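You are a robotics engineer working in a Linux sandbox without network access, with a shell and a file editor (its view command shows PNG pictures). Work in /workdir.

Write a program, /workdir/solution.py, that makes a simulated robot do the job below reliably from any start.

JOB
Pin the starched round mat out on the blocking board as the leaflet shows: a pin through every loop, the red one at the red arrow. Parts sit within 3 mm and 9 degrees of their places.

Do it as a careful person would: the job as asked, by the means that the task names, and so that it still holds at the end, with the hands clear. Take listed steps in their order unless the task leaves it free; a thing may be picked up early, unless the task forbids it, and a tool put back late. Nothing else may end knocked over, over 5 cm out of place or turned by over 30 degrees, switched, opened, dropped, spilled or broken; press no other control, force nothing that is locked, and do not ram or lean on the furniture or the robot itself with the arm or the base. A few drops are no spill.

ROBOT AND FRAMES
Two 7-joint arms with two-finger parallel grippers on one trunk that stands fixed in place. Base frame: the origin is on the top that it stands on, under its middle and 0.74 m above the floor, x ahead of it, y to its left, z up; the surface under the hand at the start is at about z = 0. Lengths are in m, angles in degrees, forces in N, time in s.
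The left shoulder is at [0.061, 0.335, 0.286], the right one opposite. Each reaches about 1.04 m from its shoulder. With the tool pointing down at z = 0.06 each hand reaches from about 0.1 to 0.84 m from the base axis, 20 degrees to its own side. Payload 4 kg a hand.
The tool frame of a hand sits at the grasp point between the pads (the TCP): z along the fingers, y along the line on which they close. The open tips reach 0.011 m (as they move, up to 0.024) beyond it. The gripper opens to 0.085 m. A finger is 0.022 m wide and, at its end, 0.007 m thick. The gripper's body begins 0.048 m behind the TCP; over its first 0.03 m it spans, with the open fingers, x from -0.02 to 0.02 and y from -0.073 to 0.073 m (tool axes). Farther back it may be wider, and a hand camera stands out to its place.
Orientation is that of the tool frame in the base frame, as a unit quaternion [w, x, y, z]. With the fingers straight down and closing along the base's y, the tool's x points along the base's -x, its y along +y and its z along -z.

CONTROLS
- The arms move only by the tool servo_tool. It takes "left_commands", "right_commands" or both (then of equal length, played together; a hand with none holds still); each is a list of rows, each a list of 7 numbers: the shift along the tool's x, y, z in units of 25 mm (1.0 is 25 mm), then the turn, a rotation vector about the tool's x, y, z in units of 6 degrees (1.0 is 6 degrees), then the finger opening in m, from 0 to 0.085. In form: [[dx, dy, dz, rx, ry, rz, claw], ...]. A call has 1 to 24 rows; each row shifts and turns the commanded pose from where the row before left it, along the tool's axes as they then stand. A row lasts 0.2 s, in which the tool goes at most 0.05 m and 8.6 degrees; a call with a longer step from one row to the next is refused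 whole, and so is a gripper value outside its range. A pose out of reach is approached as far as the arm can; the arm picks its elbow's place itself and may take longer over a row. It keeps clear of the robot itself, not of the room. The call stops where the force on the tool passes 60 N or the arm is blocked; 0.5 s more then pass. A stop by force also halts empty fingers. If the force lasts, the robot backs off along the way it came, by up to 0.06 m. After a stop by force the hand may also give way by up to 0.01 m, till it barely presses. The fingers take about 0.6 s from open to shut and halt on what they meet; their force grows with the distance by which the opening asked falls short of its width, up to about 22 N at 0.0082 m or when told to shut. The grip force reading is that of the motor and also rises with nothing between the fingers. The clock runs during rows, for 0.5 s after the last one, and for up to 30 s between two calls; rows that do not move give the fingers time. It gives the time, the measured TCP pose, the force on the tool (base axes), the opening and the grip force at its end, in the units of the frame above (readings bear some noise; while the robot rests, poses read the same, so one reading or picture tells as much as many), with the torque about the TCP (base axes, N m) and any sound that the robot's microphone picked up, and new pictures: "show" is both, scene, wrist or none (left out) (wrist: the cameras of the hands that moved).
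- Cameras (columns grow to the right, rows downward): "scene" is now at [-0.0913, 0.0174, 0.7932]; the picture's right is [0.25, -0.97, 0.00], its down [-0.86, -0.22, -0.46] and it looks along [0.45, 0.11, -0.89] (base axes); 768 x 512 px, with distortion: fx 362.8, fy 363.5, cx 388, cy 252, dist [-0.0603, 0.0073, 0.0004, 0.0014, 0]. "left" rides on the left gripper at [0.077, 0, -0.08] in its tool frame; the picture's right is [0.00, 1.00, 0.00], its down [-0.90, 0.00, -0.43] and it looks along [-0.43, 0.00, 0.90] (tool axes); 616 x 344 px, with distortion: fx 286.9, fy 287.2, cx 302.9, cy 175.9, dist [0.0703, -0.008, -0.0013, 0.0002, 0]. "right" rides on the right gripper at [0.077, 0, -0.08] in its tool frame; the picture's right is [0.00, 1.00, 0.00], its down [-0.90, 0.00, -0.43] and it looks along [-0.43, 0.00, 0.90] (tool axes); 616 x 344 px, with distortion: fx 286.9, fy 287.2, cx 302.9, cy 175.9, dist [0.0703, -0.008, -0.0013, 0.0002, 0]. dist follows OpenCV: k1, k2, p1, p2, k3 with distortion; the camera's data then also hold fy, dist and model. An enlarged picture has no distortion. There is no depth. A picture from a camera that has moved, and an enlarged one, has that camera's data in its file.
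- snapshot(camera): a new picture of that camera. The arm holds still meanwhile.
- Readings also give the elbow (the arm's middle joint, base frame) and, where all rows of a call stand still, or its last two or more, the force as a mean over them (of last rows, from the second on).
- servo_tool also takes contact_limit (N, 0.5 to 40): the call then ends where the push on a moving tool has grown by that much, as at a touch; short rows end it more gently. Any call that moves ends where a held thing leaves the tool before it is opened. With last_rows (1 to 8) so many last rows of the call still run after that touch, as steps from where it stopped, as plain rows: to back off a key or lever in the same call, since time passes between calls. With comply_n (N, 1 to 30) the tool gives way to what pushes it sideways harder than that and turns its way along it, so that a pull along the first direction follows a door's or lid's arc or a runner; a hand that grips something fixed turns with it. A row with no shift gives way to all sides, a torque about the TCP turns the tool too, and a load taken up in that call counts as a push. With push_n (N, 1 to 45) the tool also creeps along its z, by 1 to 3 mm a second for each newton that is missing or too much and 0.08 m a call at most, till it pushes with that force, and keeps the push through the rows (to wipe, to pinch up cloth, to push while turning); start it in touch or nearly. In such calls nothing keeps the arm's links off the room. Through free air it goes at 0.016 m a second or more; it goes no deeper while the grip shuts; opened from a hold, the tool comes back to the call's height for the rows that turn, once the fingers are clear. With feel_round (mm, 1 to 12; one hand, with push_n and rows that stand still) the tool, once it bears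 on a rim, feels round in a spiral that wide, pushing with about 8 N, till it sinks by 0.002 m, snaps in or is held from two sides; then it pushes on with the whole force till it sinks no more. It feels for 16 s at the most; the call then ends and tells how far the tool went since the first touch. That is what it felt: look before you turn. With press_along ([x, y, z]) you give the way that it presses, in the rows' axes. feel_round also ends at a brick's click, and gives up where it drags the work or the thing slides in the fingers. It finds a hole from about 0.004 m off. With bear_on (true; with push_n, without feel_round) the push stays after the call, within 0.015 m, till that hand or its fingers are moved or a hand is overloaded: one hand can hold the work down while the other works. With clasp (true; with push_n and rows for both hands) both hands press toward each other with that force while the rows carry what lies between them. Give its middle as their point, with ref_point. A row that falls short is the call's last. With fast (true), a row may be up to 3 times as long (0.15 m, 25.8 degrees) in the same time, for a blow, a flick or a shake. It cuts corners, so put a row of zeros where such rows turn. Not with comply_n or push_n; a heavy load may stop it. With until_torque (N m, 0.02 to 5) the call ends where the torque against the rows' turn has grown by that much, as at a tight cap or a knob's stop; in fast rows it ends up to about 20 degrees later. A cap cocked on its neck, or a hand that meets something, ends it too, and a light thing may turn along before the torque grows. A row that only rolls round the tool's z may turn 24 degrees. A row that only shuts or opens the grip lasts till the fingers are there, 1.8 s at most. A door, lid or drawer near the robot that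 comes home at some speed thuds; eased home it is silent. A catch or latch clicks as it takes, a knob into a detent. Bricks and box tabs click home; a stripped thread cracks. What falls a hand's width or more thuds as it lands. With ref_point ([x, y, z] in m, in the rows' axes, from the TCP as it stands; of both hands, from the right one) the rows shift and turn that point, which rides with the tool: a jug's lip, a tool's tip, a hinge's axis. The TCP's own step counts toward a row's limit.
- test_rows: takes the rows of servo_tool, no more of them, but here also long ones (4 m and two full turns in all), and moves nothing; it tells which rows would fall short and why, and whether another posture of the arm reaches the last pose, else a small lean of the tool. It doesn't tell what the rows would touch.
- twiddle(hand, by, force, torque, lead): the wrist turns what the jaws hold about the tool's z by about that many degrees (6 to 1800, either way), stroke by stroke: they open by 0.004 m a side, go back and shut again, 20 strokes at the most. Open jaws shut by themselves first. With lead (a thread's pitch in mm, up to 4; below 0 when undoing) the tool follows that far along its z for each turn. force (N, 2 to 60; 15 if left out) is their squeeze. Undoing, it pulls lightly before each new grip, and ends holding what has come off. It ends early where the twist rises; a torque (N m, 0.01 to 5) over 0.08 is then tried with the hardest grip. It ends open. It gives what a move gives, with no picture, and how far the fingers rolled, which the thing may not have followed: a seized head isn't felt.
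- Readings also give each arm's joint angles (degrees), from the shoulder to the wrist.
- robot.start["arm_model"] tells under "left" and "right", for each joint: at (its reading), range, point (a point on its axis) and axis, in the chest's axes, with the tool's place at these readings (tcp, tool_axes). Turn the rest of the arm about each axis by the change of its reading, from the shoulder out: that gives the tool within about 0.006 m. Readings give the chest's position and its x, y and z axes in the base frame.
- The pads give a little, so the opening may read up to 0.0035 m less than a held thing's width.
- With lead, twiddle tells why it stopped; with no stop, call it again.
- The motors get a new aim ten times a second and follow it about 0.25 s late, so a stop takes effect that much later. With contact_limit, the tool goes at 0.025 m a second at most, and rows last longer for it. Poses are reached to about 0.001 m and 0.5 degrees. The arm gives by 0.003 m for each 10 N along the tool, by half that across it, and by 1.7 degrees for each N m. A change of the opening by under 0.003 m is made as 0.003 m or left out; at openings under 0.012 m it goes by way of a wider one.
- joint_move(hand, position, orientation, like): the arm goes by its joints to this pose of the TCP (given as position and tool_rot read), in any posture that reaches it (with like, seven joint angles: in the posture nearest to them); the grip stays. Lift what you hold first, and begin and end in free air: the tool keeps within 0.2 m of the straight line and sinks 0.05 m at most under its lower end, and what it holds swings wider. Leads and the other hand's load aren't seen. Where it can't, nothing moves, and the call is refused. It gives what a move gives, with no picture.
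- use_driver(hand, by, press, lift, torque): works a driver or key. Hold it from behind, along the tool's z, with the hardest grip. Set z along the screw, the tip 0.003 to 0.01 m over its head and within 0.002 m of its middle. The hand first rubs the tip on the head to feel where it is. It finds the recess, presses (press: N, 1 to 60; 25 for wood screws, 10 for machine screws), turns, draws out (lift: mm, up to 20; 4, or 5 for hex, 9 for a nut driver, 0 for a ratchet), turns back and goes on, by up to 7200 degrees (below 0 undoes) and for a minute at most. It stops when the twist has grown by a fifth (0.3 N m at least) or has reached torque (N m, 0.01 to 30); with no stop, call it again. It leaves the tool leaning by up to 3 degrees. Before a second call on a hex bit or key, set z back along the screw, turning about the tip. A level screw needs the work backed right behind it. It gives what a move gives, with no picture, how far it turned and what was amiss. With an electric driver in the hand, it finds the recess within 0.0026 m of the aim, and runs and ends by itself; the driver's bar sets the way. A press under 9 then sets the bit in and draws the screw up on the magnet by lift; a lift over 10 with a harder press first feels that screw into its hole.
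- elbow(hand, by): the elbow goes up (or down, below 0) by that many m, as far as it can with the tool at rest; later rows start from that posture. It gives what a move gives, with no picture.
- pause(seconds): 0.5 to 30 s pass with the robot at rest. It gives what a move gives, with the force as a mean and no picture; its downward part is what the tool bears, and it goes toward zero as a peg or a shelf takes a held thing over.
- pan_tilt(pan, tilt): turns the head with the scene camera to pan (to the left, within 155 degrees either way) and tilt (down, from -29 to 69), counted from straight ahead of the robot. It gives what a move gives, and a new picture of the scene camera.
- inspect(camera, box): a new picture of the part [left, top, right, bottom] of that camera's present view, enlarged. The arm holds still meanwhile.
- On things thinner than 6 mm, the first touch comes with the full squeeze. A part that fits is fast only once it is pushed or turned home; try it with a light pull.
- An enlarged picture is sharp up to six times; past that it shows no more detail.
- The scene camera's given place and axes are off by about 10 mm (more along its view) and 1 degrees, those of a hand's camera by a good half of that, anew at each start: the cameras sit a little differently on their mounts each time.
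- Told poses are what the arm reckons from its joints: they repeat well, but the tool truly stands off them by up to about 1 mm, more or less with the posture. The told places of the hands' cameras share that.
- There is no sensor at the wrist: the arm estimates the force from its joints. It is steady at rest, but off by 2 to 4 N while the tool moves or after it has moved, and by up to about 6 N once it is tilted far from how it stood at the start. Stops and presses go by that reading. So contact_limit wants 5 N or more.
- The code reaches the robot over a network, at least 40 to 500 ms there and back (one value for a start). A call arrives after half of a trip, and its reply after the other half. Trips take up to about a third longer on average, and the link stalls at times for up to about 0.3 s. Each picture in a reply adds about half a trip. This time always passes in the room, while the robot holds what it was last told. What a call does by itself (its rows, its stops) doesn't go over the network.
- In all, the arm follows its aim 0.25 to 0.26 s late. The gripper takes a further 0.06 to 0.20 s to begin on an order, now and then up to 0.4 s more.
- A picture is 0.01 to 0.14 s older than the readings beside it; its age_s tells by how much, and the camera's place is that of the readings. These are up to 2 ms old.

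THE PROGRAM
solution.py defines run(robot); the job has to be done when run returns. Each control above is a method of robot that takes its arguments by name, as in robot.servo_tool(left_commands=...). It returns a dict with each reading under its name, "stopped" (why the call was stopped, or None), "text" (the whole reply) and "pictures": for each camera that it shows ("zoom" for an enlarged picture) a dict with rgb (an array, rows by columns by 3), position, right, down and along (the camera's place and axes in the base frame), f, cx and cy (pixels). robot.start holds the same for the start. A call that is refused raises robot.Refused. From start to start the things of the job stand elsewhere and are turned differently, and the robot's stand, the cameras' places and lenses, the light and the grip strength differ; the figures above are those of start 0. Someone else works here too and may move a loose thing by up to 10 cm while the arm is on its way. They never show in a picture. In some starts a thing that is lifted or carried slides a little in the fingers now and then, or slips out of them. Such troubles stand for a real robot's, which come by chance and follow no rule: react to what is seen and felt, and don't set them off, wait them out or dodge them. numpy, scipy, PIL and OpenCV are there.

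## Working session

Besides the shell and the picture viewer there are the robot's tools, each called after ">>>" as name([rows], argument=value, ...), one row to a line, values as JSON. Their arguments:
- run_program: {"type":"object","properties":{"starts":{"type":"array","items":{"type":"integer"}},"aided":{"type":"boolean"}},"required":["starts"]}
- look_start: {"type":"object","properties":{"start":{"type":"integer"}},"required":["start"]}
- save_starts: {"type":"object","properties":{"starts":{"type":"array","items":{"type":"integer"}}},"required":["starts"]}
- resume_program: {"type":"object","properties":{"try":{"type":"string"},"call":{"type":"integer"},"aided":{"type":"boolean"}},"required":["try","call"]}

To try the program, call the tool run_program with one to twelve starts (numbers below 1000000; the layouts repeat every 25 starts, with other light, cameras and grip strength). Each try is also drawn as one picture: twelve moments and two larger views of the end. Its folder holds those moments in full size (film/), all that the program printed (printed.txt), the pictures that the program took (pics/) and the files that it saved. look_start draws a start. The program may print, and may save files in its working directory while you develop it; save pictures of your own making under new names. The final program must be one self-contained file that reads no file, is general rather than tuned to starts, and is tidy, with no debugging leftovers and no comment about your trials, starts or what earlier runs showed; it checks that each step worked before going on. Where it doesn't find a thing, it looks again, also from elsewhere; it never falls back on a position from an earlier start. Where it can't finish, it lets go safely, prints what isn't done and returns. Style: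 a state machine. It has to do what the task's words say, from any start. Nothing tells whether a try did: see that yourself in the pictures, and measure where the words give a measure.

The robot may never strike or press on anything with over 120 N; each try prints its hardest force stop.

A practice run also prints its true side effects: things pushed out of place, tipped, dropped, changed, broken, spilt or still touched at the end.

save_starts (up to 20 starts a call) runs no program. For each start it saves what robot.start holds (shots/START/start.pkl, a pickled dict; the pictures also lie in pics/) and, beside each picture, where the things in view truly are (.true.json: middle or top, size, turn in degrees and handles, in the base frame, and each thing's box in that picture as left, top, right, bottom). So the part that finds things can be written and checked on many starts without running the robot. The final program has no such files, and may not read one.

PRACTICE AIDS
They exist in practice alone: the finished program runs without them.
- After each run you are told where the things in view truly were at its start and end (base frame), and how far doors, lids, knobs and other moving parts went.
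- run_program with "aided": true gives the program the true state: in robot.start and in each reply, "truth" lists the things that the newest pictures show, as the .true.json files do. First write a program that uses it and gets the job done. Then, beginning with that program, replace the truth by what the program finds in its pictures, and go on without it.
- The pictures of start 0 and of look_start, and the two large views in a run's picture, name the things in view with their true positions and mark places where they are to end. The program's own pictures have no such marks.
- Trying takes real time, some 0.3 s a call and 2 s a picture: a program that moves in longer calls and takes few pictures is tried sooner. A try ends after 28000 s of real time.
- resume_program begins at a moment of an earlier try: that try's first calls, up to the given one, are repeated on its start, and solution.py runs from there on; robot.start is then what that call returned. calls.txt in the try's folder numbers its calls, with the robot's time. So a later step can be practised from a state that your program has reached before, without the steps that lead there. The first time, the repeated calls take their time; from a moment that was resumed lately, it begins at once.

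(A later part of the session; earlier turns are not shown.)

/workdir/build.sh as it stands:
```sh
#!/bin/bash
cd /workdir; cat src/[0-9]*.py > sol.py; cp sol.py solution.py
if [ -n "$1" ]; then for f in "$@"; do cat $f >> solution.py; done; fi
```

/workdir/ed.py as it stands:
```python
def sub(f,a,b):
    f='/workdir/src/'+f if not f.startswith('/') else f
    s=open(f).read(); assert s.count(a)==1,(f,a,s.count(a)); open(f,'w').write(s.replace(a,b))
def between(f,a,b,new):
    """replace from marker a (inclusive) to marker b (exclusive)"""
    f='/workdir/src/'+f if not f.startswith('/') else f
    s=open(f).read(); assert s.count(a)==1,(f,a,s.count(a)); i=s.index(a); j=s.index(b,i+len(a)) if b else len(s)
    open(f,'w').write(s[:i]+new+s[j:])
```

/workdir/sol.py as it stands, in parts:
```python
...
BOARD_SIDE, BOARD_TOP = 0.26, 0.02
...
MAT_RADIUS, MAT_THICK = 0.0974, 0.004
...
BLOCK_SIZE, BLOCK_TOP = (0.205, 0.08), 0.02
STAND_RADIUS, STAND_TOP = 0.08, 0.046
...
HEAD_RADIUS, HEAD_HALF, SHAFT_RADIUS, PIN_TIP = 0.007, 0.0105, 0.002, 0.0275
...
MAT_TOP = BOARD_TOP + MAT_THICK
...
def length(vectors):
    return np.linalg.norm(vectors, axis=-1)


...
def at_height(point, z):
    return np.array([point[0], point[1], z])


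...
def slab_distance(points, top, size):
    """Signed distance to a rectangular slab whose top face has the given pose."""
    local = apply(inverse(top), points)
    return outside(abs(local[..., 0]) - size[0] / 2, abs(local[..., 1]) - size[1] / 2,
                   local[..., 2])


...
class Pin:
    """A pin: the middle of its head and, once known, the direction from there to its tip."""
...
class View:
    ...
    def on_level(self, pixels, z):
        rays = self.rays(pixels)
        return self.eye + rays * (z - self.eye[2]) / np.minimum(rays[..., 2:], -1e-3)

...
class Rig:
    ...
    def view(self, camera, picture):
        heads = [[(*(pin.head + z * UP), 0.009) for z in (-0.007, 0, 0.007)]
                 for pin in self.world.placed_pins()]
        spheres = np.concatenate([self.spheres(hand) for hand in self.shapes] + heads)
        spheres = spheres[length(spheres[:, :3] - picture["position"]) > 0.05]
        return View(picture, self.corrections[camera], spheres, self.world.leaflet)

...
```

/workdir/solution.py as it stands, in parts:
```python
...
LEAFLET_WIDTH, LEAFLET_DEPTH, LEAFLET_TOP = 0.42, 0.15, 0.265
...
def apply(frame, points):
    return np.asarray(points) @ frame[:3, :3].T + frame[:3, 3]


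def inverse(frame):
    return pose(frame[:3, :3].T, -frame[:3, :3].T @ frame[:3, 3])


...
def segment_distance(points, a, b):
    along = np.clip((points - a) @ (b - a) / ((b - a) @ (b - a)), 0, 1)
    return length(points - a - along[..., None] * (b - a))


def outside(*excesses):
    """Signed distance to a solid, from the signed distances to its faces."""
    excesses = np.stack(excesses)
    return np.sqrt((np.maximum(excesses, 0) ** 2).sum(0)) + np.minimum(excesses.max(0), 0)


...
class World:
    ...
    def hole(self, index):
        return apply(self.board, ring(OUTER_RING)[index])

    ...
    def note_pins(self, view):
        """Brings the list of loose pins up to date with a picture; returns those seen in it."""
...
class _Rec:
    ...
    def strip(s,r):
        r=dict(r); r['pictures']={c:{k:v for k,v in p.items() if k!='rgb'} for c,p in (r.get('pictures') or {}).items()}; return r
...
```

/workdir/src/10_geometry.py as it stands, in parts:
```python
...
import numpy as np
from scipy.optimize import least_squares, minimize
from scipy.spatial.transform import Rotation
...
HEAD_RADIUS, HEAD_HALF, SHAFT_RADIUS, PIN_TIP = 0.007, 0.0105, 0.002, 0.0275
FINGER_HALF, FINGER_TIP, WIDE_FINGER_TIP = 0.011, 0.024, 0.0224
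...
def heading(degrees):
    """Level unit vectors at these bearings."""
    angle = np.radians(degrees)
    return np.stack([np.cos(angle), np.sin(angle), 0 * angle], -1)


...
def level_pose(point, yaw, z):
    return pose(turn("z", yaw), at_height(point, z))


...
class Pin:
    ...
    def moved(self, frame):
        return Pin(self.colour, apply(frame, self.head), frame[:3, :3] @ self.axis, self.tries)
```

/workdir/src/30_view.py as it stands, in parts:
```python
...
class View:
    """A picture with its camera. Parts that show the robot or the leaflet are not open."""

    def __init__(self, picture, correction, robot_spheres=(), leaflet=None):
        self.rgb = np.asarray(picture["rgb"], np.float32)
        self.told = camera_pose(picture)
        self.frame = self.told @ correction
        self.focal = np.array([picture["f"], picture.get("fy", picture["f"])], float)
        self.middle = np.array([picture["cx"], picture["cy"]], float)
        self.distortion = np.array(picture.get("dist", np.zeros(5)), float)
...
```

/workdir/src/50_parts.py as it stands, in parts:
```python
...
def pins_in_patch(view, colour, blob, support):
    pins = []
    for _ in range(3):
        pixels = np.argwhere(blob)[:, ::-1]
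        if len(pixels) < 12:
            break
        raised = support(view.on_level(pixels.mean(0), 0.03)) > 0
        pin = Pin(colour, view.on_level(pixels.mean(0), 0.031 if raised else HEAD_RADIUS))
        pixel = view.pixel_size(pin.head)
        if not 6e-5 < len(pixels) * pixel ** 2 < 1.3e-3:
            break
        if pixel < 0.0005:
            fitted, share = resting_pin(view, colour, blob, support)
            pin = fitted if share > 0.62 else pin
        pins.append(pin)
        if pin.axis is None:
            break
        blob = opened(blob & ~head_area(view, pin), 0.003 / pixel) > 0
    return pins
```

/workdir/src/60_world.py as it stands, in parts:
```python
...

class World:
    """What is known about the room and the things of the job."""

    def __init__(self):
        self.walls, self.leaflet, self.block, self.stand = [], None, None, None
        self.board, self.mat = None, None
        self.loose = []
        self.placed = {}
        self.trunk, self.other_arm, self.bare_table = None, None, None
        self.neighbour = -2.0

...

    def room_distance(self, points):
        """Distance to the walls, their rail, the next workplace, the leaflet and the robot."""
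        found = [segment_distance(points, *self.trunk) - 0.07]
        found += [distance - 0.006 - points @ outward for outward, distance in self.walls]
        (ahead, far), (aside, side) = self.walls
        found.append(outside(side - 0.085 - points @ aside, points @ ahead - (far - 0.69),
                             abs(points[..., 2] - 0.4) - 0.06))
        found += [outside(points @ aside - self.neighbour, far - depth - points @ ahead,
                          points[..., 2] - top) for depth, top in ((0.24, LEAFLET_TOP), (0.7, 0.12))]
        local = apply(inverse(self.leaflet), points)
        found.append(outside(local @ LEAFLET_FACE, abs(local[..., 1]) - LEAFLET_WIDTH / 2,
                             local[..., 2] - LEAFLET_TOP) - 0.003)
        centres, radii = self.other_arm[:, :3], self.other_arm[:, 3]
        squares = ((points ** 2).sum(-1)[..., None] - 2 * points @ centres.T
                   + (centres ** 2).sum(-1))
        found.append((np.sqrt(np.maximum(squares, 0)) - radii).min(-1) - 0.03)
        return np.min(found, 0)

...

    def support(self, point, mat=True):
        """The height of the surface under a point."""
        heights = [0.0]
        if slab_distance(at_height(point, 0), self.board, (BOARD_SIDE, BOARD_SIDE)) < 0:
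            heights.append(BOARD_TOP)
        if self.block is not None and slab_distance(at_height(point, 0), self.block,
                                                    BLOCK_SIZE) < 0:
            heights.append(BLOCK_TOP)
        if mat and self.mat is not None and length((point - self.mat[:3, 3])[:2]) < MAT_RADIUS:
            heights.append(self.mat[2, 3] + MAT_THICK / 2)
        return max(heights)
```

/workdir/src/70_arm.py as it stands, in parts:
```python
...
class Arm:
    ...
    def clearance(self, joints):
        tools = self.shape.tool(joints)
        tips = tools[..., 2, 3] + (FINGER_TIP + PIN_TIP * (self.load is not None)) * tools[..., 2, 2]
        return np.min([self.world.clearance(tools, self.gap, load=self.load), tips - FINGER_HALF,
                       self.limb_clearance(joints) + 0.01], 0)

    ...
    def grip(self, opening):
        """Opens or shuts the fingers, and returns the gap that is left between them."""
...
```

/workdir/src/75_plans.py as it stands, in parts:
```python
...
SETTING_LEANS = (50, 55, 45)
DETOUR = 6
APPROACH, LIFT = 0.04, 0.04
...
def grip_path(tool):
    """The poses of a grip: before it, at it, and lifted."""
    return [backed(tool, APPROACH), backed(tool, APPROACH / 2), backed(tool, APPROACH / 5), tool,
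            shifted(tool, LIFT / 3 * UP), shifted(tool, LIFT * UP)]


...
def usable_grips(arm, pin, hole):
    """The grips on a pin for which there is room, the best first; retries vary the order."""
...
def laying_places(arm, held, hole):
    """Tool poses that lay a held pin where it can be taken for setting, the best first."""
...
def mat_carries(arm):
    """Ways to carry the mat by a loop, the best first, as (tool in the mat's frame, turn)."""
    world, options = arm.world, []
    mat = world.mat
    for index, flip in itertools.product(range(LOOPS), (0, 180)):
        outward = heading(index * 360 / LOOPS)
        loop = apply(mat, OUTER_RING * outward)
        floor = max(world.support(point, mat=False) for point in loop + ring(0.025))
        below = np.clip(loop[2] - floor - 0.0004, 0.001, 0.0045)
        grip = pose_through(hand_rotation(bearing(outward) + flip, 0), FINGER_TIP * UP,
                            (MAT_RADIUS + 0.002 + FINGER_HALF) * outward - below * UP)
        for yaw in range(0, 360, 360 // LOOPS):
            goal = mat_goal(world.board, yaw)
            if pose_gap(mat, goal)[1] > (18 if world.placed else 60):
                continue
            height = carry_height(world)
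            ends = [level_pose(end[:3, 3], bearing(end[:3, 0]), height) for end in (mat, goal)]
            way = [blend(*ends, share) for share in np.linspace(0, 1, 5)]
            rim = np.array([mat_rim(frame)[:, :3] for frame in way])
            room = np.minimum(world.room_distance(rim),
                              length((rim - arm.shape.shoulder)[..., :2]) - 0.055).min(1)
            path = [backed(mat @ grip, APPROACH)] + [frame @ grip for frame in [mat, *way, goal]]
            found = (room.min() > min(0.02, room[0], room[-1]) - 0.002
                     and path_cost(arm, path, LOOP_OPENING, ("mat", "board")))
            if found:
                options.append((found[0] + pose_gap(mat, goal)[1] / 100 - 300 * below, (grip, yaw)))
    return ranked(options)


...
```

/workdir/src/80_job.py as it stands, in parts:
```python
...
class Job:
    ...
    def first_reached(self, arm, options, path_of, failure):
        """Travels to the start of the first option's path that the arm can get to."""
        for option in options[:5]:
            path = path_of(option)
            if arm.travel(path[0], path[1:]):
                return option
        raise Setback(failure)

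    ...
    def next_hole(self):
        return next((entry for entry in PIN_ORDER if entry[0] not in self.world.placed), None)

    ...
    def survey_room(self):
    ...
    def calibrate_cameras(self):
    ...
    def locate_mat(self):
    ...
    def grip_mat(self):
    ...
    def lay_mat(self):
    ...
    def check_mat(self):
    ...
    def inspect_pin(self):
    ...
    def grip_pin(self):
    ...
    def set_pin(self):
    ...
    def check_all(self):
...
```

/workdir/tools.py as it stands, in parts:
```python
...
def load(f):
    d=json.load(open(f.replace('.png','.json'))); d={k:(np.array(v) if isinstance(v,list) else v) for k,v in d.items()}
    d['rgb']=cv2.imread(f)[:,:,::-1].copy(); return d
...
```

```bash
cd /workdir && cat src/80_job.py
```

```text
# ---------------------------------------------------------------- the job

MAX_SETBACKS, MAX_SETBACKS_IN_A_ROW, MAX_STEPS = 70, 16, 500

# Where a pin's tip is tried in turn, in mm ahead of and beside the place seen for the hole.
PROBES = ((0, 0), (1.7, 0), (-1.7, 0), (3.4, 0), (-3.4, 0), (0, 1.6), (0, -1.6))

# A fit that finds nothing to work on in its picture counts as a setback too.
SETBACKS = (Setback, ValueError, IndexError, cv2.error)


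class Job:
    """A state machine: each state is a method that does one step and returns the next state."""

    def __init__(self, robot):
        self.world = World()
        self.rig = Rig(robot, self.world)
        self.arm, self.idle = Arm(self.rig, "left", self.world), Arm(self.rig, "right", self.world)
        self.world.trunk = (np.zeros(3), camera_pose(self.rig.lenses["scene"])[:3, 3])
        self.calibrated = self.mat_in_place = self.hole_confirmed = self.pin_unchecked = False
        self.pin = self.held = self.carry = None
        self.setbacks = self.setbacks_in_a_row = 0
        self.faults = []

    def run(self):
        state = self.survey_room
        for _ in range(MAX_STEPS):
            try:
                state = state()
            except SETBACKS as setback:
                print(f"{state.__name__}: {setback}")
                self.setbacks += 1
                self.setbacks_in_a_row += 1
                state = self.recover
            if (state is None or self.setbacks > MAX_SETBACKS
                    or self.setbacks_in_a_row > MAX_SETBACKS_IN_A_ROW):
                break
        self.leave()
        self.report(checked=state is None)

    # ---- looking

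    def close_up(self, points, margin):
        return self.rig.close_up(self.arm.hand, points, margin)

    def first_reached(self, arm, options, path_of, failure):
        """Travels to the start of the first option's path that the arm can get to."""
        for option in options[:5]:
            path = path_of(option)
            if arm.travel(path[0], path[1:]):
                return option
        raise Setback(failure)

    def view_from(self, target, distance, leans=(15, 0, 30, -15, 45, 60),
                  azimuths=range(0, 360, 20)):
        """Brings the hand's camera to look at a point from this distance, or else askance."""
        arm = self.arm
        for stretch, askance in ((1, 0), (1.3, 0), (1.2, 0.6), (1.2, -0.6)):
            sight = apply(self.rig.mounts[arm.hand],
                          stretch * distance * unit(np.array([askance, -0.15, 1])))
            options = []
            for rank, lean in enumerate(leans):
                tools = np.array([pose_through(hand_rotation(azimuth, lean), sight, target)
                                  for azimuth in azimuths])
                for tool in tools[self.world.clearance(tools, arm.gap, load=arm.load) > 0.02]:
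                    options += [(cost + 0.25 * rank, tool) for cost, _ in arm.postures([tool])[:1]]
            if any(arm.travel(tool) for tool in ranked(options)[:4]):
                return
        raise Setback("there is no place to look from")

    def park(self, arm):
        """Raises a hand in front of its own shoulder, out of the head camera's way."""
        options = []
        for reach, side, azimuth in itertools.product((0.22, 0.3), (0, -25, 25), range(0, 360, 30)):
            tool = pose(hand_rotation(azimuth, 0),
                        arm.shape.shoulder + reach * heading(side) + 0.07 * UP)
            if self.world.clearance(tool, arm.gap) > 0.03:
                options += [(cost + abs(side) / 50 + 4 * reach, tool)
                            for cost, _ in arm.postures([tool])[:1]]
        self.first_reached(arm, ranked(options), lambda tool: [tool], "no place to park")

    def map_room(self, view):
        """Notes the walls, the leaflet, the pin block and the bare table round the board."""
        world = self.world
        world.walls = find_walls(view, world.board) or world.walls
        if not world.walls:
            return
        leaflet = find_leaflet(view, world.board, world.walls[0])
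        if leaflet is not None:
            world.leaflet = leaflet
        world.neighbour = max(world.neighbour, find_neighbour(view, world.board, world.walls))
        self.note_block([view])
        spots = apply(world.board, grid(-BOARD_TOP * UP, 0.36, 0.03)).reshape(-1, 3)
        surroundings = spots[:, None] + np.r_[ring(0.025), ring(0.05)]
        bare = view.sample(table_mask(view, world.board) * view.open, surroundings).mean(1) > 0.75
        ahead, far = world.walls[0]
        world.bare_table = spots[bare & (spots @ ahead > far - 0.7)]

    def note_block(self, views):
        block = find_slab(views, "block", BLOCK_SIZE, BLOCK_TOP, self.world.board[:3, 3], 0.5,
                          neutral=("blue", "red"))
        if block is not None:
            self.world.block = block

    def note_mat(self, view):
        mat = find_mat(view, self.world.mat[:3, 3])
        if mat is None:
            raise Setback("the mat is not where it was expected")
        self.world.mat = mat

    def track_board(self):
        """Checks with the head camera whether the board has moved; True if it has."""
        world = self.world
        view = self.rig.close_up("scene", world.board[:3, 3] + ring(0.24), 0)
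        rough = find_slab([view], "wood", (BOARD_SIDE, BOARD_SIDE), BOARD_TOP, world.board[:3, 3],
                          0.33, neutral=("pink", "brown", "yellow", "red", "blue"))
        board = None if rough is None else fit_board(view, rough)
        if board is None:
            return False
        board = min((board @ pose(turn("z", 90 * k), 0) for k in range(4)),
                    key=lambda side: pose_gap(side, world.board)[1])
        moved = length(apply(board, ring(0.1)) - apply(world.board, ring(0.1))).max() > 0.004
        if moved:
            world.move_board(board)
        return moved

    def look_at_board(self):
        """Measures the board from above, and returns the picture."""
        for _ in range(2):
            self.view_from(self.world.board[:3, 3], 0.3)
            view = self.close_up(self.world.board[:3, 3] + ring(0.14), 0)
            board = fit_board(view, self.world.board)
            if board is not None:
                self.world.move_board(board)
                return view
            self.park(self.arm)
            self.track_board()
        raise Setback("the board is not where it was")

    def pin_stands(self, seated):
        """Looks for a pin in its hole from above, and if need be once more at a slant."""
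        for leans in ((15, 30, 0), (-15, 45)):
            self.view_from(seated.head, 0.19, leans)
            if top_shows(self.close_up(seated.head, 0.03), seated):
                return True
        return False

    def next_hole(self):
        return next((entry for entry in PIN_ORDER if entry[0] not in self.world.placed), None)

    # ---- getting ready

    def survey_room(self):
        rig, world = self.rig, self.world
        pan, tilt = rig.robot.start["head pan, tilt"]
        for swing in (0, 20, -20, 40):
            wide = (rig.turn_head(pan + swing, tilt) if swing or self.setbacks
                    else rig.view("scene", rig.lenses["scene"]))
            world.board, _ = find_board([wide])
            if world.board is None:
                continue
            close = rig.close_up("scene", apply(world.board, ring(0.14)), 0.005)
            found = calibrate([close], world.board, 0.01, 1)
            if found:
                rig.corrections["scene"], world.board, _ = found
                wide.frame = wide.told @ rig.corrections["scene"]
            self.map_room(wide)
            if world.leaflet is not None:
                break
        else:
            raise Setback("the board and the leaflet are not in sight")
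        middle = find_mat_roughly([wide], STAND_TOP)
        world.mat = None if middle is None else level_pose(middle, 0, STAND_TOP + MAT_THICK / 2)
        world.other_arm = rig.spheres(self.arm.hand)
        try:
            self.park(self.idle)
        finally:
            world.other_arm = rig.spheres(self.idle.hand)
        return self.calibrate_cameras

    def calibrate_cameras(self):
        rig, world, views = self.rig, self.world, []
        first = bearing(self.arm.tool[:3, 0])
        steep, flat = (-15, -5, 5), (48, 38, 28)
        for side, leans, distance in ((0, steep, 0.3), (0, flat, 0.25), (90, flat, 0.28),
                                      (90, steep, 0.24), (180, flat, 0.24), (180, steep, 0.27),
                                      (270, flat, 0.27), (270, steep, 0.27)):
            if len(views) == 5:
                break
            with contextlib.suppress(Setback):
                self.view_from(world.board[:3, 3], distance, leans,
                               first + side + np.array([-20, 0, 20]))
                views.append(self.close_up(apply(world.board, ring(0.135)), 0.005))
        board, arrow_seen = find_board(views) if views else (None, False)
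        found = arrow_seen and calibrate(views, board, 0.008, 1)
        if not found or found[2] > 0.0008:
            raise Setback("the board's holes and arrow do not show clearly")
        rig.corrections[self.arm.hand], world.board, _ = found
        self.park(self.arm)
        close = rig.close_up("scene", apply(world.board, ring(0.15)), 0.005)
        found = calibrate([close], world.board, 0.01, 1e-5)
        if not found or found[2] > 0.0005 or length(found[0][:3, 3]) > 0.07:
            raise Setback("the two cameras do not agree on the board")
        rig.corrections["scene"] = found[0]
        self.map_room(rig.snapshot("scene"))
        self.calibrated = True
        return self.locate_mat

    # ---- the mat

    def locate_mat(self):
        world = self.world
        self.park(self.arm)
        self.track_board()
        view = self.rig.close_up("scene", world.board[:3, 3] + ring(0.36), 0)
        middle = find_mat_roughly([view], 0.035)
        if middle is None:
            middle = find_mat_roughly([self.rig.snapshot("scene")], 0.035)
        if middle is None:
            raise Setback("the mat is not in sight")
        world.mat = level_pose(middle, 0, STAND_TOP)
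        world.note_pins(view)
        self.view_from(middle, 0.28)
        self.note_mat(self.close_up(middle + ring(0.12), 0.005))
        loops = apply(world.mat, ring(OUTER_RING))
        if world.stand is None and abs(loops[:, 2] - STAND_TOP).max() < 0.004:
            world.stand = world.mat[:3, 3]
        return self.check_mat if world.mat_miss() < 0.004 else self.grip_mat

    def grip_mat(self):
        arm, world = self.arm, self.world
        arm.grip(LOOP_OPENING)

        def path_of(carry):
            frames = [blend(world.mat, mat_goal(world.board, carry[1]), share)
                      for share in np.linspace(0, 1, 5)]
            return [backed(world.mat @ carry[0], APPROACH)] + [f @ carry[0] for f in frames]

        grip, yaw = self.first_reached(arm, mat_carries(arm), path_of, "no loop can be reached")
        view = self.rig.snapshot(arm.hand)
        mat, share = fit_mat(view, mat_rays(view), world.mat,
                             np.array([0.01, 0.01, 1e-5, 1e-4, 1e-4, 0.1]))
        if share < 0.6 or pose_gap(mat @ grip, world.mat @ grip)[0] > 0.005:
            raise Setback("the mat has moved")
        self.approach(mat @ grip)
        if not 0.011 < arm.grip(0) < 0.02:
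            arm.grip(LOOP_OPENING)
            raise Setback("the fingers missed the loop")
        height = carry_height(world)
        self.carry = (inverse(arm.tool) @ (mat if height > MAT_TOP else world.mat), yaw, height)
        return self.lay_mat

    def lay_mat(self):
        arm, world = self.arm, self.world
        held, yaw, height = self.carry

        def carry_to(frame, z, speed, touch=None):
            target = level_pose(frame[:3, 3], bearing(frame[:3, 0]), z) @ inverse(held)
            reached = arm.glide(target, speed, touch)
            if arm.gap < 0.008:
                raise Setback("the mat slipped from the fingers")
            return reached

        if height > MAT_TOP:
            carry_to(world.mat, height, 0.03)
            carry_to(mat_goal(world.board, yaw), height, 0.06)
            if self.track_board():
                carry_to(mat_goal(world.board, yaw), height, 0.06)
            carry_to(mat_goal(world.board, yaw), MAT_TOP + 0.008, 0.04)
            view = self.rig.snapshot(arm.hand)
            mat, share = fit_mat(view, mat_rays(view), arm.tool @ held,
                                 np.array([0.01, 0.01, 0.003, 0.02, 0.02, 0.1]),
                                 (0.005, 0.002, 0.0005))
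            if share > 0.6:
                held = inverse(arm.tool) @ level_pose(mat[:3, 3], bearing(mat[:3, 0]),
                                                      (arm.tool @ held)[2, 3])
            tips_below = FINGER_TIP - held[2, 3]
            height = BOARD_TOP + max(tips_below, MAT_THICK / 2) + 0.0004
        carry_to(mat_goal(world.board, yaw), height, 0.01, touch=6)
        world.mat = level_pose((arm.tool @ held)[:3, 3], bearing((arm.tool @ held)[:3, 0]),
                               BOARD_TOP + MAT_THICK / 2)
        self.let_go(arm.gap + 0.0045)
        return self.check_mat

    def check_mat(self):
        world = self.world
        self.note_mat(self.look_at_board())
        slack = 0.0013 + 0.001 * len(world.placed) + 0.0002 * self.setbacks_in_a_row
        self.mat_in_place = world.mat_miss() < min(slack, 0.0035)
        if self.held is not None:
            self.hole_confirmed = self.mat_in_place
            return self.set_pin if self.mat_in_place else self.lay_pin
        if not self.mat_in_place:
            self.setbacks_in_a_row += 1
            return self.grip_mat
        self.setbacks_in_a_row = 0
        return self.choose_pin if world.placed else self.search_pins

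    # ---- the pins

    def search_pins(self):
        """Looks from more and more places until a pin of the colour needed next shows."""
        world, colour = self.world, self.next_hole()[1]
        middle = world.board[:3, 3]
        self.park(self.arm)
        self.track_board()
        head_view = self.rig.close_up("scene", middle + 0.12 * world.walls[1][0] + ring(0.34), 0)
        world.note_pins(head_view)
        places = [] if world.block is None else [world.block[:3, 3]]
        again = self.setbacks_in_a_row
        around = (0.28, 0.4, 0.22)[again % 3] * heading(np.arange(90, 450, 45) + 17 * again)
        places += [place for place in (middle, *(middle + around))
                   if all(place @ outward < distance + 0.05 for outward, distance in world.walls)]
        for place in places:
            with contextlib.suppress(Setback):
                self.view_from(place, 0.34)
                view = self.rig.snapshot(self.arm.hand)
                self.note_block([view, head_view])
                world.note_pins(view)
            if any(pin.colour == colour for pin in world.loose):
                return self.choose_pin
        world.note_pins(self.rig.snapshot("scene"))
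        raise Setback(f"no loose {colour} pin is in sight")

    def choose_pin(self):
        """Picks the next pin, or a neighbour to move aside if that pin has failed repeatedly."""
        world = self.world
        if self.next_hole() is None:
            return self.check_all
        pins = [pin for pin in world.loose if pin.colour == self.next_hole()[1]]
        if not pins:
            return self.search_pins
        wanted = min(pins, key=lambda pin: (pin.tries, length(pin.head - world.board[:3, 3])))
        in_the_way = [pin for pin in world.loose
                      if length(pin.head - wanted.head) < 0.06 and pin.tries < wanted.tries - 2]
        self.pin = min(in_the_way, key=lambda pin: length(pin.head - wanted.head), default=wanted)
        return self.inspect_pin

    def inspect_pin(self):
        arm, world, pin = self.arm, self.world, self.pin
        pin.tries += 1
        self.view_from(pin.head, 0.19)
        view = self.close_up(pin.head, 0.05)
        if pin not in world.note_pins(view):
            world.loose = [other for other in world.loose if other is not pin]
            world.note_pins(self.rig.snapshot(arm.hand))
            raise Setback("the pin is no longer there")
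        if pin.axis is None or pin.tries > 2:
            self.view_from(pin.head, 0.19, (45, -15, 60),
                           bearing(arm.tool[:3, 0]) + np.array([-120, -90, -60, 60, 90, 120]))
            found, share = pin_from_two_views([view, self.close_up(pin.head, 0.04)], pin.colour,
                                              pin.head)
            if share < 0.4:
                raise Setback("how the pin lies does not show")
            pin.head, pin.axis = found.head, found.axis
        return self.grip_pin

    def grip_pin(self):
        arm, world, pin = self.arm, self.world, self.pin
        if arm.opening != SIDE_OPENING:
            arm.grip(SIDE_OPENING)
        grip = self.first_reached(arm, usable_grips(arm, pin, world.hole(self.next_hole()[0])),
                                  lambda grip: grip_path(grip.tool), "there is no room to grip the pin")
        view = self.close_up(pin.head, 0.022)
        outline = view.outline(pin_mask(view, pin.colour, pin.head))
        found, share = fit_pin([(view, outline)], pin, 1e-4, 0.004 if pin.axis[2] > -0.95 else 0.02)
        if (share < 0.4 or length(found.head - pin.head) > 0.005
                or angle_between(found.axis, pin.axis) > 12):
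            pin.axis = None
            raise Setback("the pin has moved")
        swing = turn("z", (bearing(found.axis) - bearing(pin.axis)) * (abs(pin.axis[2]) < 0.9))
        tool = pose(swing, found.head - swing @ pin.head) @ grip.tool
        pin.head, pin.axis = found.head, found.axis
        if arm.opening != grip.opening:
            arm.grip(grip.opening)
        self.approach(tool)
        held = pin.moved(inverse(arm.tool))
        endwise = abs(held.axis[1]) > 0.5
        if not 2 * (HEAD_HALF if endwise else HEAD_RADIUS) - 0.004 < arm.grip(0) < grip.width + 0.002:
            arm.grip(grip.opening)
            raise Setback("the fingers missed the pin")
        if not endwise:
            held.axis = unit(held.axis * [1, 0, 1])
        if arm.gap < 0.03:
            held.head = held.head * [1, 0, 1]
        self.held, self.hole_confirmed = held, False
        world.loose.remove(pin)
        arm.load = np.array([[*held.head, 0.012], [*held.tip, 0.003]])
        arm.glide(shifted(arm.aim, LIFT * UP), 0.05)
        if arm.gap < 0.008:
            raise Setback("the pin slipped from the fingers")
        due = held.colour == self.next_hole()[1]
        return self.set_pin if due and ready_to_set(held) else self.lay_pin

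    def lay_pin(self):
        """Lays the held pin on the table so that it can be gripped for setting."""
        arm, held = self.arm, self.held
        tool = self.first_reached(arm, laying_places(arm, held, self.world.hole(self.next_hole()[0])),
                                  lambda tool: [shifted(tool, LIFT * UP), tool],
                                  "there is no room to lay the pin down")
        arm.glide(shifted(tool, 0.015 * UP))
        arm.glide(tool, 0.012, touch=5)
        laid = held.moved(arm.tool)
        self.pin = Pin(held.colour, at_height(laid.head, HEAD_RADIUS),
                       heading(bearing(laid.axis)), tries=1)
        self.world.loose.append(self.pin)
        self.let_go(arm.gap + 0.008)
        if not self.mat_in_place:
            return self.locate_mat
        if self.pin in self.world.note_pins(self.close_up(self.pin.head, 0.035)):
            return self.inspect_pin if self.pin.axis is None else self.grip_pin
        return self.inspect_pin

    def set_pin(self):
        arm, world = self.arm, self.world
        index, colour = self.next_hole()
        hole = world.hole(index)
        azimuth = self.first_reached(arm, setting_azimuths(arm, self.held, hole),
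                                     lambda azimuth: setting_path(self.held, azimuth, hole),
                                     "the hole cannot be reached")
        view = self.close_up(hole, 0.016)
        seen = find_hole(view, hole) if loop_shows(view, hole) else None
        if seen is not None:
            ahead = heading(azimuth)
            hole = hole + 0.85 * (seen - hole) - 0.4 * ((seen - hole) @ ahead) * ahead
        elif not self.hole_confirmed:
            return self.set_pin if self.track_board() else self.check_mat
        for height in (0.03, 0.012):
            arm.glide(setting_pose(self.held, azimuth, hole + height * UP), CARRYING_SPEED)
        for ahead, aside in PROBES:
            pin = self.held.moved(arm.tool)
            held = fit_held_pin(self.close_up([pin.head - HEAD_HALF * pin.axis, pin.tip], 0.011),
                                arm.tool, self.held)
            self.held = held or self.held
            if held is None or not ready_to_set(held):
                break
            target = hole + (ahead * heading(azimuth) + aside * heading(azimuth + 90)) / 1000
            if self.insert(azimuth, target):
                world.placed[index], self.pin_unchecked = colour, True
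                self.let_go(SIDE_OPENING)
                return self.check_pin
            arm.glide(setting_pose(held, azimuth, target + 0.012 * UP), 0.04)
        arm.glide(shifted(arm.aim, 0.03 * UP), CARRYING_SPEED)
        raise Setback("the pin did not go in")

    def insert(self, azimuth, target):
        """Lowers the held pin's tip at the target; True if the shaft has entered a hole."""
        arm, held = self.arm, self.held
        arm.glide(setting_pose(held, azimuth, target + 0.007 * UP), 0.04)
        deep = setting_pose(held, azimuth, target - setting_depth(held) * UP)

        def depth():
            return BOARD_TOP - apply(arm.tool, held.tip)[2]

        if not arm.glide(deep, 0.007, touch=5) and depth() > 0.002:
            arm.glide(deep, 0.007, touch=9)
        if arm.gap < 0.008:
            raise Setback("the pin slipped from the fingers")
        return depth() > 0.0055

    def check_pin(self):
        """Looks whether the pin that was just let go stands in its hole, fully down."""
        seated = self.world.placed_pins()[-1]
        height = standing_height(self.close_up(seated.head, 0.024), seated)
        return self.press_pin if height is None or height > 0.0025 else self.accept_pin

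    def press_pin(self):
        """Makes sure that a doubtful pin is in its hole, and presses it home with the fingertips."""
        arm, world = self.arm, self.world
        seated = world.placed_pins()[-1]
        if not self.pin_stands(seated):
            world.placed.popitem()
            self.pin_unchecked = False
            world.note_pins(self.rig.snapshot(arm.hand))
            raise Setback("the pin does not stand in its hole")
        arm.grip(0)
        tool = self.first_reached(arm, pressing_poses(arm, seated), pressing_path,
                                  "there is no room to press the pin")
        arm.glide(backed(tool, APPROACH / 2))
        arm.glide(tool, 0.008, touch=15)
        if arm.tool[2, 3] - tool[2, 3] > 0.0025:
            self.faults.append(f"the pin in hole {list(world.placed)[-1]} is not fully down")
        arm.glide(backed(tool, APPROACH))
        arm.grip(SIDE_OPENING)
        return self.accept_pin

    def accept_pin(self):
        """After the first pin the mat can still turn, so it is checked again."""
        self.pin_unchecked, self.setbacks_in_a_row = False, 0
        return self.check_mat if len(self.world.placed) == 1 else self.choose_pin

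    def check_all(self):
        world = self.world
        view = self.look_at_board()
        for index, seated in zip(list(world.placed), world.placed_pins()):
            if not top_shows(view, seated) and not self.pin_stands(seated):
                del world.placed[index]
                raise Setback(f"the pin is gone from hole {index}")
        self.note_mat(view)
        self.mat_in_place = world.mat_miss() < 0.003
        return None

    # ---- shared moves, recovery and the end

    def approach(self, tool):
        """Brings the open fingers round a thing, stopping at a touch."""
        arm = self.arm
        arm.glide(backed(tool, 0.75 * APPROACH))
        if arm.glide(backed(tool, 0.004), 0.025, touch=6) and arm.glide(tool, 0.008, touch=5):
            return
        if pose_gap(arm.tool, tool)[0] > 0.0025:
            arm.glide(backed(tool, APPROACH))
            raise Setback("the fingers met something on their way")
        arm.glide(shifted(arm.aim, 0.0005 * UP))

    def let_go(self, opening):
        arm = self.arm
        arm.grip(opening)
        self.held = self.carry = arm.load = None
        arm.follow([backed(arm.aim, APPROACH * share ** 2) for share in np.linspace(0.1, 1, 9)])

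    def recover(self):
        """Gets the hand clear after a setback and works out where to go on."""
        arm = self.arm
        if not self.calibrated:
            return self.survey_room
        if self.carry and arm.gap > 0.008:
            arm.glide(shifted(arm.aim, -0.06 * UP), 0.015, touch=5)
            self.let_go(LOOP_OPENING)
        dropped = self.held is not None and arm.grip(0) < 0.008
        if dropped or self.carry:
            self.held = self.carry = arm.load = None
        low = 0.085 - arm.tool[2, 3]
        if low > 0:
            arm.glide(shifted(arm.aim, low * UP), 0.025, touch=15)
        if self.held is not None:
            return self.lay_pin
        if self.pin_unchecked:
            return self.press_pin
        if not self.mat_in_place:
            return self.locate_mat
        return self.search_pins if dropped else self.choose_pin

    def leave(self):
        """Puts down whatever is still held and gets the hand clear."""
        arm = self.arm
        with contextlib.suppress(*SETBACKS):
            if self.recover() == self.lay_pin:
                self.lay_pin()
        with contextlib.suppress(*SETBACKS):
            if self.held is not None:
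                arm.glide(shifted(arm.aim, -arm.aim[2, 3] * UP), 0.02, touch=5)
                self.let_go(arm.gap + 0.008)
        with contextlib.suppress(*SETBACKS):
            if self.world.other_arm is not None:
                self.park(arm)

    def report(self, checked):
        undone = [] if self.mat_in_place else ["the mat is not in its place on the board"]
        undone += [f"hole {index} from the arrow has no {colour} pin"
                   for index, colour in PIN_ORDER if index not in self.world.placed]
        undone += self.faults + ([] if checked else ["the last check was not made"])
        print("Not done: " + "; ".join(undone) if undone else "Done: the mat is pinned out.")


def run(robot):
    Job(robot).run()
```

```bash
cd /workdir && cp -r src src_bak_013 && cat ed.py && python - <<'EOF'
from ed import *
sub('src/60_world.py', '''    def support(self, point, mat=True):
        """The height of the surface under a point."""
        heights = [0.0]
        if slab_distance(at_height(point, 0), self.board, (BOARD_SIDE, BOARD_SIDE)) < 0:
            heights.append(BOARD_TOP)
        if self.block is not None and slab_distance(at_height(point, 0), self.block,
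                                                    BLOCK_SIZE) < 0:
            heights.append(BLOCK_TOP)
        if mat and self.mat is not None and length((point - self.mat[:3, 3])[:2]) < MAT_RADIUS:
            heights.append(self.mat[2, 3] + MAT_THICK / 2)
        return max(heights)
''', '''    def ground(self, point):
        """The height of the table, the board or the pin block under a point."""
        slabs = [(self.board, (BOARD_SIDE, BOARD_SIDE)), (self.block, BLOCK_SIZE)]
        return max((top[2, 3] for top, size in slabs
                    if top is not None and slab_distance(at_height(point, 0), top, size) < 0),
                   default=0.0)

    def support(self, point):
        """The height of the surface under a point, which may also be the mat or its stand."""
        heights = [self.ground(point)]
        if self.stand is not None and length((point - self.stand)[:2]) < STAND_RADIUS:
            heights.append(STAND_TOP)
        if self.mat is not None and length((point - self.mat[:3, 3])[:2]) < MAT_RADIUS:
            heights.append(self.mat[2, 3] + MAT_THICK / 2)
        return max(heights)
''')
sub('src/75_plans.py', 'world.support(point, mat=False)', 'world.ground(point)')
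sub('src/50_parts.py', '''        raised = support(view.on_level(pixels.mean(0), 0.03)) > 0
        pin = Pin(colour, view.on_level(pixels.mean(0), 0.031 if raised else HEAD_RADIUS))
''', '''        top = support(view.on_level(pixels.mean(0), 0.03))
        height = HEAD_RADIUS + (max(top, MAT_TOP) if top > 0 else 0)
        pin = Pin(colour, view.on_level(pixels.mean(0), height))
''')
EOF
grep -n "stand" shots/0/*.true.json shots/0/pics/*.true.json 2>/dev/null | head; ls shots/0 shots/0/pics; python - <<'EOF'
import json,glob
for s in (0,1,2,3):
    f=glob.glob(f'/workdir/shots/{s}/**/*scene*.true.json',recursive=True)[0]
    d=json.load(open(f))
    things=d if isinstance(d,list) else d.get('things',d)
    print(s, [ (t if isinstance(t,str) else {k:v for k,v in t.items() if k!='box'}) for t in things if 'pin' not in str(t)[:40]])
EOF
```

```text
def sub(f,a,b):
    f='/workdir/src/'+f if not f.startswith('/') else f
    s=open(f).read(); assert s.count(a)==1,(f,a,s.count(a)); open(f,'w').write(s.replace(a,b))
def between(f,a,b,new):
    """replace from marker a (inclusive) to marker b (exclusive)"""
    f='/workdir/src/'+f if not f.startswith('/') else f
    s=open(f).read(); assert s.count(a)==1,(f,a,s.count(a)); i=s.index(a); j=s.index(b,i+len(a)) if b else len(s)
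    open(f,'w').write(s[:i]+new+s[j:])
shots/0:
pics
start.pkl

shots/0/pics:
000_left.json
000_left.png
000_left.true.json
000_right.json
000_right.png
000_right.true.json
000_scene.json
000_scene.png
000_scene.true.json
0 [{'name': 'blocking board', 'centre': [0.348, 0.105, 0.01], 'size': [0.26, 0.26, 0.02], 'yaw': 169.0, 'tilt': 0, 'foot_top_z': [0.0, 0.02]}, {'name': 'starched round mat', 'centre': [0.265, -0.139, 0.048], 'size': [0.215, 0.226, 0.004], 'yaw': -74.0, 'tilt': 0, 'foot_top_z': [0.046, 0.05]}, {'name': 'leaflet', 'centre': [0.629, 0.126, 0.133], 'size': [0.42, 0.193, 0.265], 'yaw': -92.0, 'tilt': 0, 'foot_top_z': [0.0, 0.265]}]
1 [{'name': 'blocking board', 'centre': [0.321, 0.173, 0.01], 'size': [0.26, 0.26, 0.02], 'yaw': 96.0, 'tilt': 0, 'foot_top_z': [0.0, 0.02]}, {'name': 'starched round mat', 'centre': [0.391, -0.075, 0.048], 'size': [0.215, 0.226, 0.004], 'yaw': -76.0, 'tilt': 0, 'foot_top_z': [0.046, 0.05]}, {'name': 'drying stand', 'centre': [0.391, -0.075, 0.023], 'size': [0.11, 0.11, 0.046], 'yaw': 93.0, 'tilt': 0, 'foot_top_z': [0.0, 0.046]}, {'name': 'leaflet', 'centre': [0.639, 0.2, 0.133], 'size': [0.42, 0.193, 0.265], 'yaw': -90.0, 'tilt': 0, 'foot_top_z': [0.0, 0.265]}]
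2 [{'name': 'blocking board', 'centre': [0.371, 0.141, 0.01], 'size': [0.26, 0.26, 0.02], 'yaw': -93.0, 'tilt': 0, 'foot_top_z': [0.0, 0.02]}, {'name': 'starched round mat', 'centre': [0.346, -0.099, 0.048], 'size': [0.215, 0.226, 0.004], 'yaw': -81.0, 'tilt': 0, 'foot_top_z': [0.046, 0.05]}, {'name': 'drying stand', 'centre': [0.346, -0.099, 0.023], 'size': [0.11, 0.11, 0.046], 'yaw': 88.0, 'tilt': 0, 'foot_top_z': [0.0, 0.046]}, {'name': 'leaflet', 'centre': [0.629, 0.123, 0.133], 'size': [0.42, 0.193, 0.265], 'yaw': -92.0, 'tilt': 0, 'foot_top_z': [0.0, 0.265]}]
3 [{'name': 'blocking board', 'centre': [0.348, 0.148, 0.01], 'size': [0.26, 0.26, 0.02], 'yaw': -92.0, 'tilt': 0, 'foot_top_z': [0.0, 0.02]}, {'name': 'starched round mat', 'centre': [0.25, -0.128, 0.048], 'size': [0.215, 0.226, 0.004], 'yaw': -52.0, 'tilt': 0, 'foot_top_z': [0.046, 0.05]}, {'name': 'leaflet', 'centre': [0.63, 0.165, 0.133], 'size': [0.42, 0.193, 0.265], 'yaw': -90.0, 'tilt': 0, 'foot_top_z': [0.0, 0.265]}]Traceback (most recent call last):
  File "<stdin>", line 2, in <module>
  File "/workdir/ed.py", line 3, in sub
    s=open(f).read(); assert s.count(a)==1,(f,a,s.count(a)); open(f,'w').write(s.replace(a,b))
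      ~~~~^^^
FileNotFoundError: [Errno 2] No such file or directory: '/workdir/src/src/60_world.py'
```

```bash
cd /workdir && diff -r src src_bak_013 && python - <<'EOF'
from ed import *
between('60_world.py', '    def room_distance(self, points):', '        local = apply(inverse(self.leaflet), points)', '''    def room_distance(self, points):
        """Distance to the walls, their rail, the next workplace, the leaflet and the robot."""
        (ahead, far), (aside, side) = self.walls
        from_far, from_side, height = far - points @ ahead, side - points @ aside, points[..., 2]
        found = [segment_distance(points, *self.trunk) - 0.07, from_far - 0.006, from_side - 0.006,
                 outside(from_side - RAIL_DEPTH, RAIL_BEGINS - from_far,
                         abs(height - RAIL_HEIGHT) - RAIL_HALF)]
        found += [outside(points @ aside - self.neighbour, from_far - depth, height - top)
                  for depth, top in NEIGHBOUR_STEPS]
''')
sub('60_world.py', '''avoid

class World:''', '''avoid

# The rail on the left wall, which begins at this distance from the far wall.
RAIL_BEGINS, RAIL_DEPTH, RAIL_HEIGHT, RAIL_HALF = 0.69, 0.085, 0.4, 0.06

# The room left to the next workplace, as (reach from the far wall, height).
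NEIGHBOUR_STEPS = ((0.24, LEAFLET_TOP), (0.7, 0.12))


class World:''')
sub('30_view.py', '''"""A picture with its camera. Parts that show the robot or the leaflet are not open."""''',
 '''"""A picture with its camera. What the robot, a set pin or the leaflet hides is not open."""''')
s=open('src/55_held.py').read()
open('src/55_held.py','w').write('# ---------------------------------------------------------------- pins in the fingers and in holes\n\n'+s.rstrip('\n')+'\n\n\n')
EOF
./build.sh; awk 'length>100{print FILENAME": "FNR": "length}' src/*.py
cat > lint.py <<'EOF'
import ast,re,sys
src=open('solution.py').read(); tree=ast.parse(src)
defs=set()
for n in ast.walk(tree):
    if isinstance(n,(ast.FunctionDef,ast.ClassDef)): defs.add(n.name)
    elif isinstance(n,ast.Import): defs|={(a.asname or a.name) for a in n.names}
    elif isinstance(n,ast.ImportFrom): defs|={(a.asname or a.name) for a in n.names}
    elif isinstance(n,ast.Name) and isinstance(n.ctx,ast.Store): defs.add(n.id)
    elif isinstance(n,ast.Attribute) and isinstance(n.ctx,ast.Store): defs.add(n.attr)
loads={n.id for n in ast.walk(tree) if isinstance(n,ast.Name) and isinstance(n.ctx,ast.Load)}|{n.attr for n in ast.walk(tree) if isinstance(n,ast.Attribute) and isinstance(n.ctx,ast.Load)}
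print('never read:',sorted(defs-loads))
for f in ast.walk(tree):
    if isinstance(f,ast.FunctionDef):
        st={n.id for n in ast.walk(f) if isinstance(n,ast.Name) and isinstance(n.ctx,ast.Store)}|{a.arg for a in f.args.args}
        ld={n.id for n in ast.walk(f) if isinstance(n,ast.Name) and isinstance(n.ctx,ast.Load)}
        if st-ld-{'_','self'}: print(f.name,'unused',st-ld-{'_','self'})
import builtins
args={a.arg for f in ast.walk(tree) if isinstance(f,(ast.FunctionDef,ast.Lambda)) for a in f.args.args+([f.args.vararg] if f.args.vararg else [])+([f.args.kwarg] if f.args.kwarg else [])}
exc={h.name for h in ast.walk(tree) if isinstance(h,ast.ExceptHandler)}
print('undefined:',{n.id for n in ast.walk(tree) if isinstance(n,ast.Name) and isinstance(n.ctx,ast.Load)}-defs-args-exc-set(dir(builtins)))
for i,l in enumerate(src.split('\n'),1):
    if len(l)>100: print('long',i,l)
    if re.search(r'print\(|truth|open\(|TODO|\bstart \d|trial',l): print('look',i,l.strip())
EOF
python lint.py
```

```text
src/70_arm.py: 102: 101
src/75_plans.py: 133: 103
src/75_plans.py: 139: 102
src/80_job.py: 363: 104
src/80_job.py: 379: 102
src/80_job.py: 398: 102
src/80_job.py: 468: 101
never read: ['_', '__init__', 'minimize']
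undefined: set()
look 547 for trial in yaw + np.linspace(-spread, spread, 13):
look 548 inner, outer = [places[:, :, None] + (edge + way * inset * inward) @ turn("z", trial).T
look 552 found.append((scores.max(), trial, places[peak(scores)]))
look 801 def trial(values):
look 806 near = [(view, thinned(pixels[abs(head_misses(view, trial(values), pixels)) < reach], 90))
look 809 [robust(head_misses(view, trial(v), pixels) / scale) for view, pixels in near]
look 811 pin = trial(values)
long 1242         tips = tools[..., 2, 3] + (FINGER_TIP + PIN_TIP * (self.load is not None)) * tools[..., 2, 2]
look 1290 trials = start + shares * (goal - start) + spread
look 1291 nodes += list(trials[self.clearance(trials) > 0.03][:10])
look 1330 trial = self.raised(way[i], lift)
look 1331 if (abs(trial - way[i]).max() < 30 and self.passable(way[i - 1], trial, ends)
look 1332 and self.passable(trial, way[i + 1], ends)):
look 1333 way[i] = trial
long 1543         room, held = arm.world.clearance(grip.tool, grip.opening, [pin]), pin.moved(inverse(grip.tool))
long 1549         cost = grip.cost + DETOUR * (not settable.get(angle)) + (pin.tries - 1) * arm.random.uniform()
look 1713 print(f"{state.__name__}: {setback}")
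long 2045                                   lambda grip: grip_path(grip.tool), "there is no room to grip the pin")
long 2061         if not 2 * (HEAD_HALF if endwise else HEAD_RADIUS) - 0.004 < arm.grip(0) < grip.width + 0.002:
long 2080         tool = self.first_reached(arm, laying_places(arm, held, self.world.hole(self.next_hole()[0])),
long 2150         """Makes sure that a doubtful pin is in its hole, and presses it home with the fingertips."""
look 2245 print("Not done: " + "; ".join(undone) if undone else "Done: the mat is pinned out.")
```

```bash
cd /workdir && python - <<'EOF'
from ed import *
sub('10_geometry.py','from scipy.optimize import least_squares, minimize','from scipy.optimize import least_squares')
sub('70_arm.py','''        tools = self.shape.tool(joints)
        tips = tools[..., 2, 3] + (FINGER_TIP + PIN_TIP * (self.load is not None)) * tools[..., 2, 2]
''','''        tools, reach = self.shape.tool(joints), FINGER_TIP + PIN_TIP * (self.load is not None)
        tips = tools[..., 2, 3] + reach * tools[..., 2, 2]
''')
sub('75_plans.py','''        room, held = arm.world.clearance(grip.tool, grip.opening, [pin]), pin.moved(inverse(grip.tool))
        if room <= 0:
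            continue
''','''        room = arm.world.clearance(grip.tool, grip.opening, [pin])
        if room <= 0:
            continue
        held = pin.moved(inverse(grip.tool))
''')
sub('75_plans.py','''        cost = grip.cost + DETOUR * (not settable.get(angle)) + (pin.tries - 1) * arm.random.uniform()
''','''        variety = (pin.tries - 1) * arm.random.uniform()
        cost = grip.cost + REGRIP_COST * (not settable.get(angle)) + variety
''')
sub('75_plans.py','DETOUR = 6','REGRIP_COST = 6')
sub('80_job.py','''        grip = self.first_reached(arm, usable_grips(arm, pin, world.hole(self.next_hole()[0])),
                                  lambda grip: grip_path(grip.tool), "there is no room to grip the pin")
''','''        grip = self.first_reached(arm, usable_grips(arm, pin, world.hole(self.next_hole()[0])),
                                  lambda grip: grip_path(grip.tool),
                                  "there is no room to grip the pin")
''')
sub('80_job.py','''        if not 2 * (HEAD_HALF if endwise else HEAD_RADIUS) - 0.004 < arm.grip(0) < grip.width + 0.002:
''','''        narrowest = 2 * (HEAD_HALF if endwise else HEAD_RADIUS)
        if not narrowest - 0.004 < arm.grip(0) < grip.width + 0.002:
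''')
sub('80_job.py','''        arm, held = self.arm, self.held
        tool = self.first_reached(arm, laying_places(arm, held, self.world.hole(self.next_hole()[0])),
''','''        arm, world, held = self.arm, self.world, self.held
        tool = self.first_reached(arm, laying_places(arm, held, world.hole(self.next_hole()[0])),
''')
sub('80_job.py','''        self.world.loose.append(self.pin)
''','''        world.loose.append(self.pin)
''')
sub('80_job.py','''        if self.pin in self.world.note_pins(''','''        if self.pin in world.note_pins(''')
sub('80_job.py','''"""Makes sure that a doubtful pin is in its hole, and presses it home with the fingertips."""''','''"""Makes sure that a doubtful pin is in its hole, and presses it home."""''')
sub('80_job.py','''    def grip_mat(self):
''','''    def grip_mat(self):
        """Pinches the loop by which the mat is best carried."""
''')
sub('80_job.py','''    def lay_mat(self):
''','''    def lay_mat(self):
        """Carries the mat over the board, looks how it hangs, and lays its loops on the holes."""
''')
sub('80_job.py','''    def check_mat(self):
''','''    def check_mat(self):
        """Measures how far the loops are from their holes."""
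''')
sub('80_job.py','''    def locate_mat(self):
''','''    def locate_mat(self):
        """Finds the mat with the head camera, then measures it with the hand's."""
''')
sub('80_job.py','''    def survey_room(self):
''','''    def survey_room(self):
        """Finds the board and what is round it, and parks the idle arm."""
''')
sub('80_job.py','''    def calibrate_cameras(self):
''','''    def calibrate_cameras(self):
        """Looks at the board's holes from several sides to learn how the cameras are mounted."""
''')
sub('80_job.py','''    def inspect_pin(self):
''','''    def inspect_pin(self):
        """Looks closely at how the chosen pin lies, from two sides if one does not tell."""
''')
sub('80_job.py','''    def grip_pin(self):
''','''    def grip_pin(self):
        """Takes the chosen pin after a last look that it has not moved."""
''')
sub('80_job.py','''    def set_pin(self):
''','''    def set_pin(self):
        """Looks at the loop and at the held pin, then sets the pin through it into the hole."""
''')
sub('80_job.py','''    def check_all(self):
''','''    def check_all(self):
        """Looks once more at every pin and at the mat."""
''')
EOF
./build.sh; python lint.py | grep -v trial; python - <<'EOF'
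import re
s=open('/workdir/solution.py').read()
print([m.start() for m in re.finditer(r'\n\n\n\n',s)], [s[m.start()-30:m.end()+20] for m in re.finditer(r'[^\n]\n\n?(def |class |# -----)',s) if not s[:m.start()+1].rsplit('\n',1)[-1].startswith(('#','@'))])
print(s[-200:])
EOF
# equivalence of the rewritten room_distance
cat src_bak_013/[0-9]*.py > /tmp/sol_old.py; python - <<'EOF'
import sys; sys.path[:0]=['/workdir','/tmp']
import numpy as np, sol, sol_old
r=np.random.default_rng(0); P=r.uniform([-0.6,-0.8,0],[1,0.9,0.9],(20000,3)); out=[]
for m in (sol,sol_old):
    w=m.World(); w.walls=[(m.heading(np.array(-3.0)),0.74),(m.heading(np.array(87.0)),0.6)]; w.leaflet=m.level_pose([0.55,0.1],-3,0)
    w.trunk=(np.zeros(3),np.array([-.09,0,.8])); w.other_arm=np.array([[.2,-.3,.4,.05]]); w.neighbour=-0.4
    out.append(w.room_distance(P))
print(abs(out[0]-out[1]).max())
EOF
```

```text
never read: ['_', '__init__']
undefined: set()
look 1715 print(f"{state.__name__}: {setback}")
look 2259 print("Not done: " + "; ".join(undone) if undone else "Done: the mat is pinned out.")
[] []
self.faults + ([] if checked else ["the last check was not made"])
        print("Not done: " + "; ".join(undone) if undone else "Done: the mat is pinned out.")


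def run(robot):
    Job(robot).run()

2.220446049250313e-16
```

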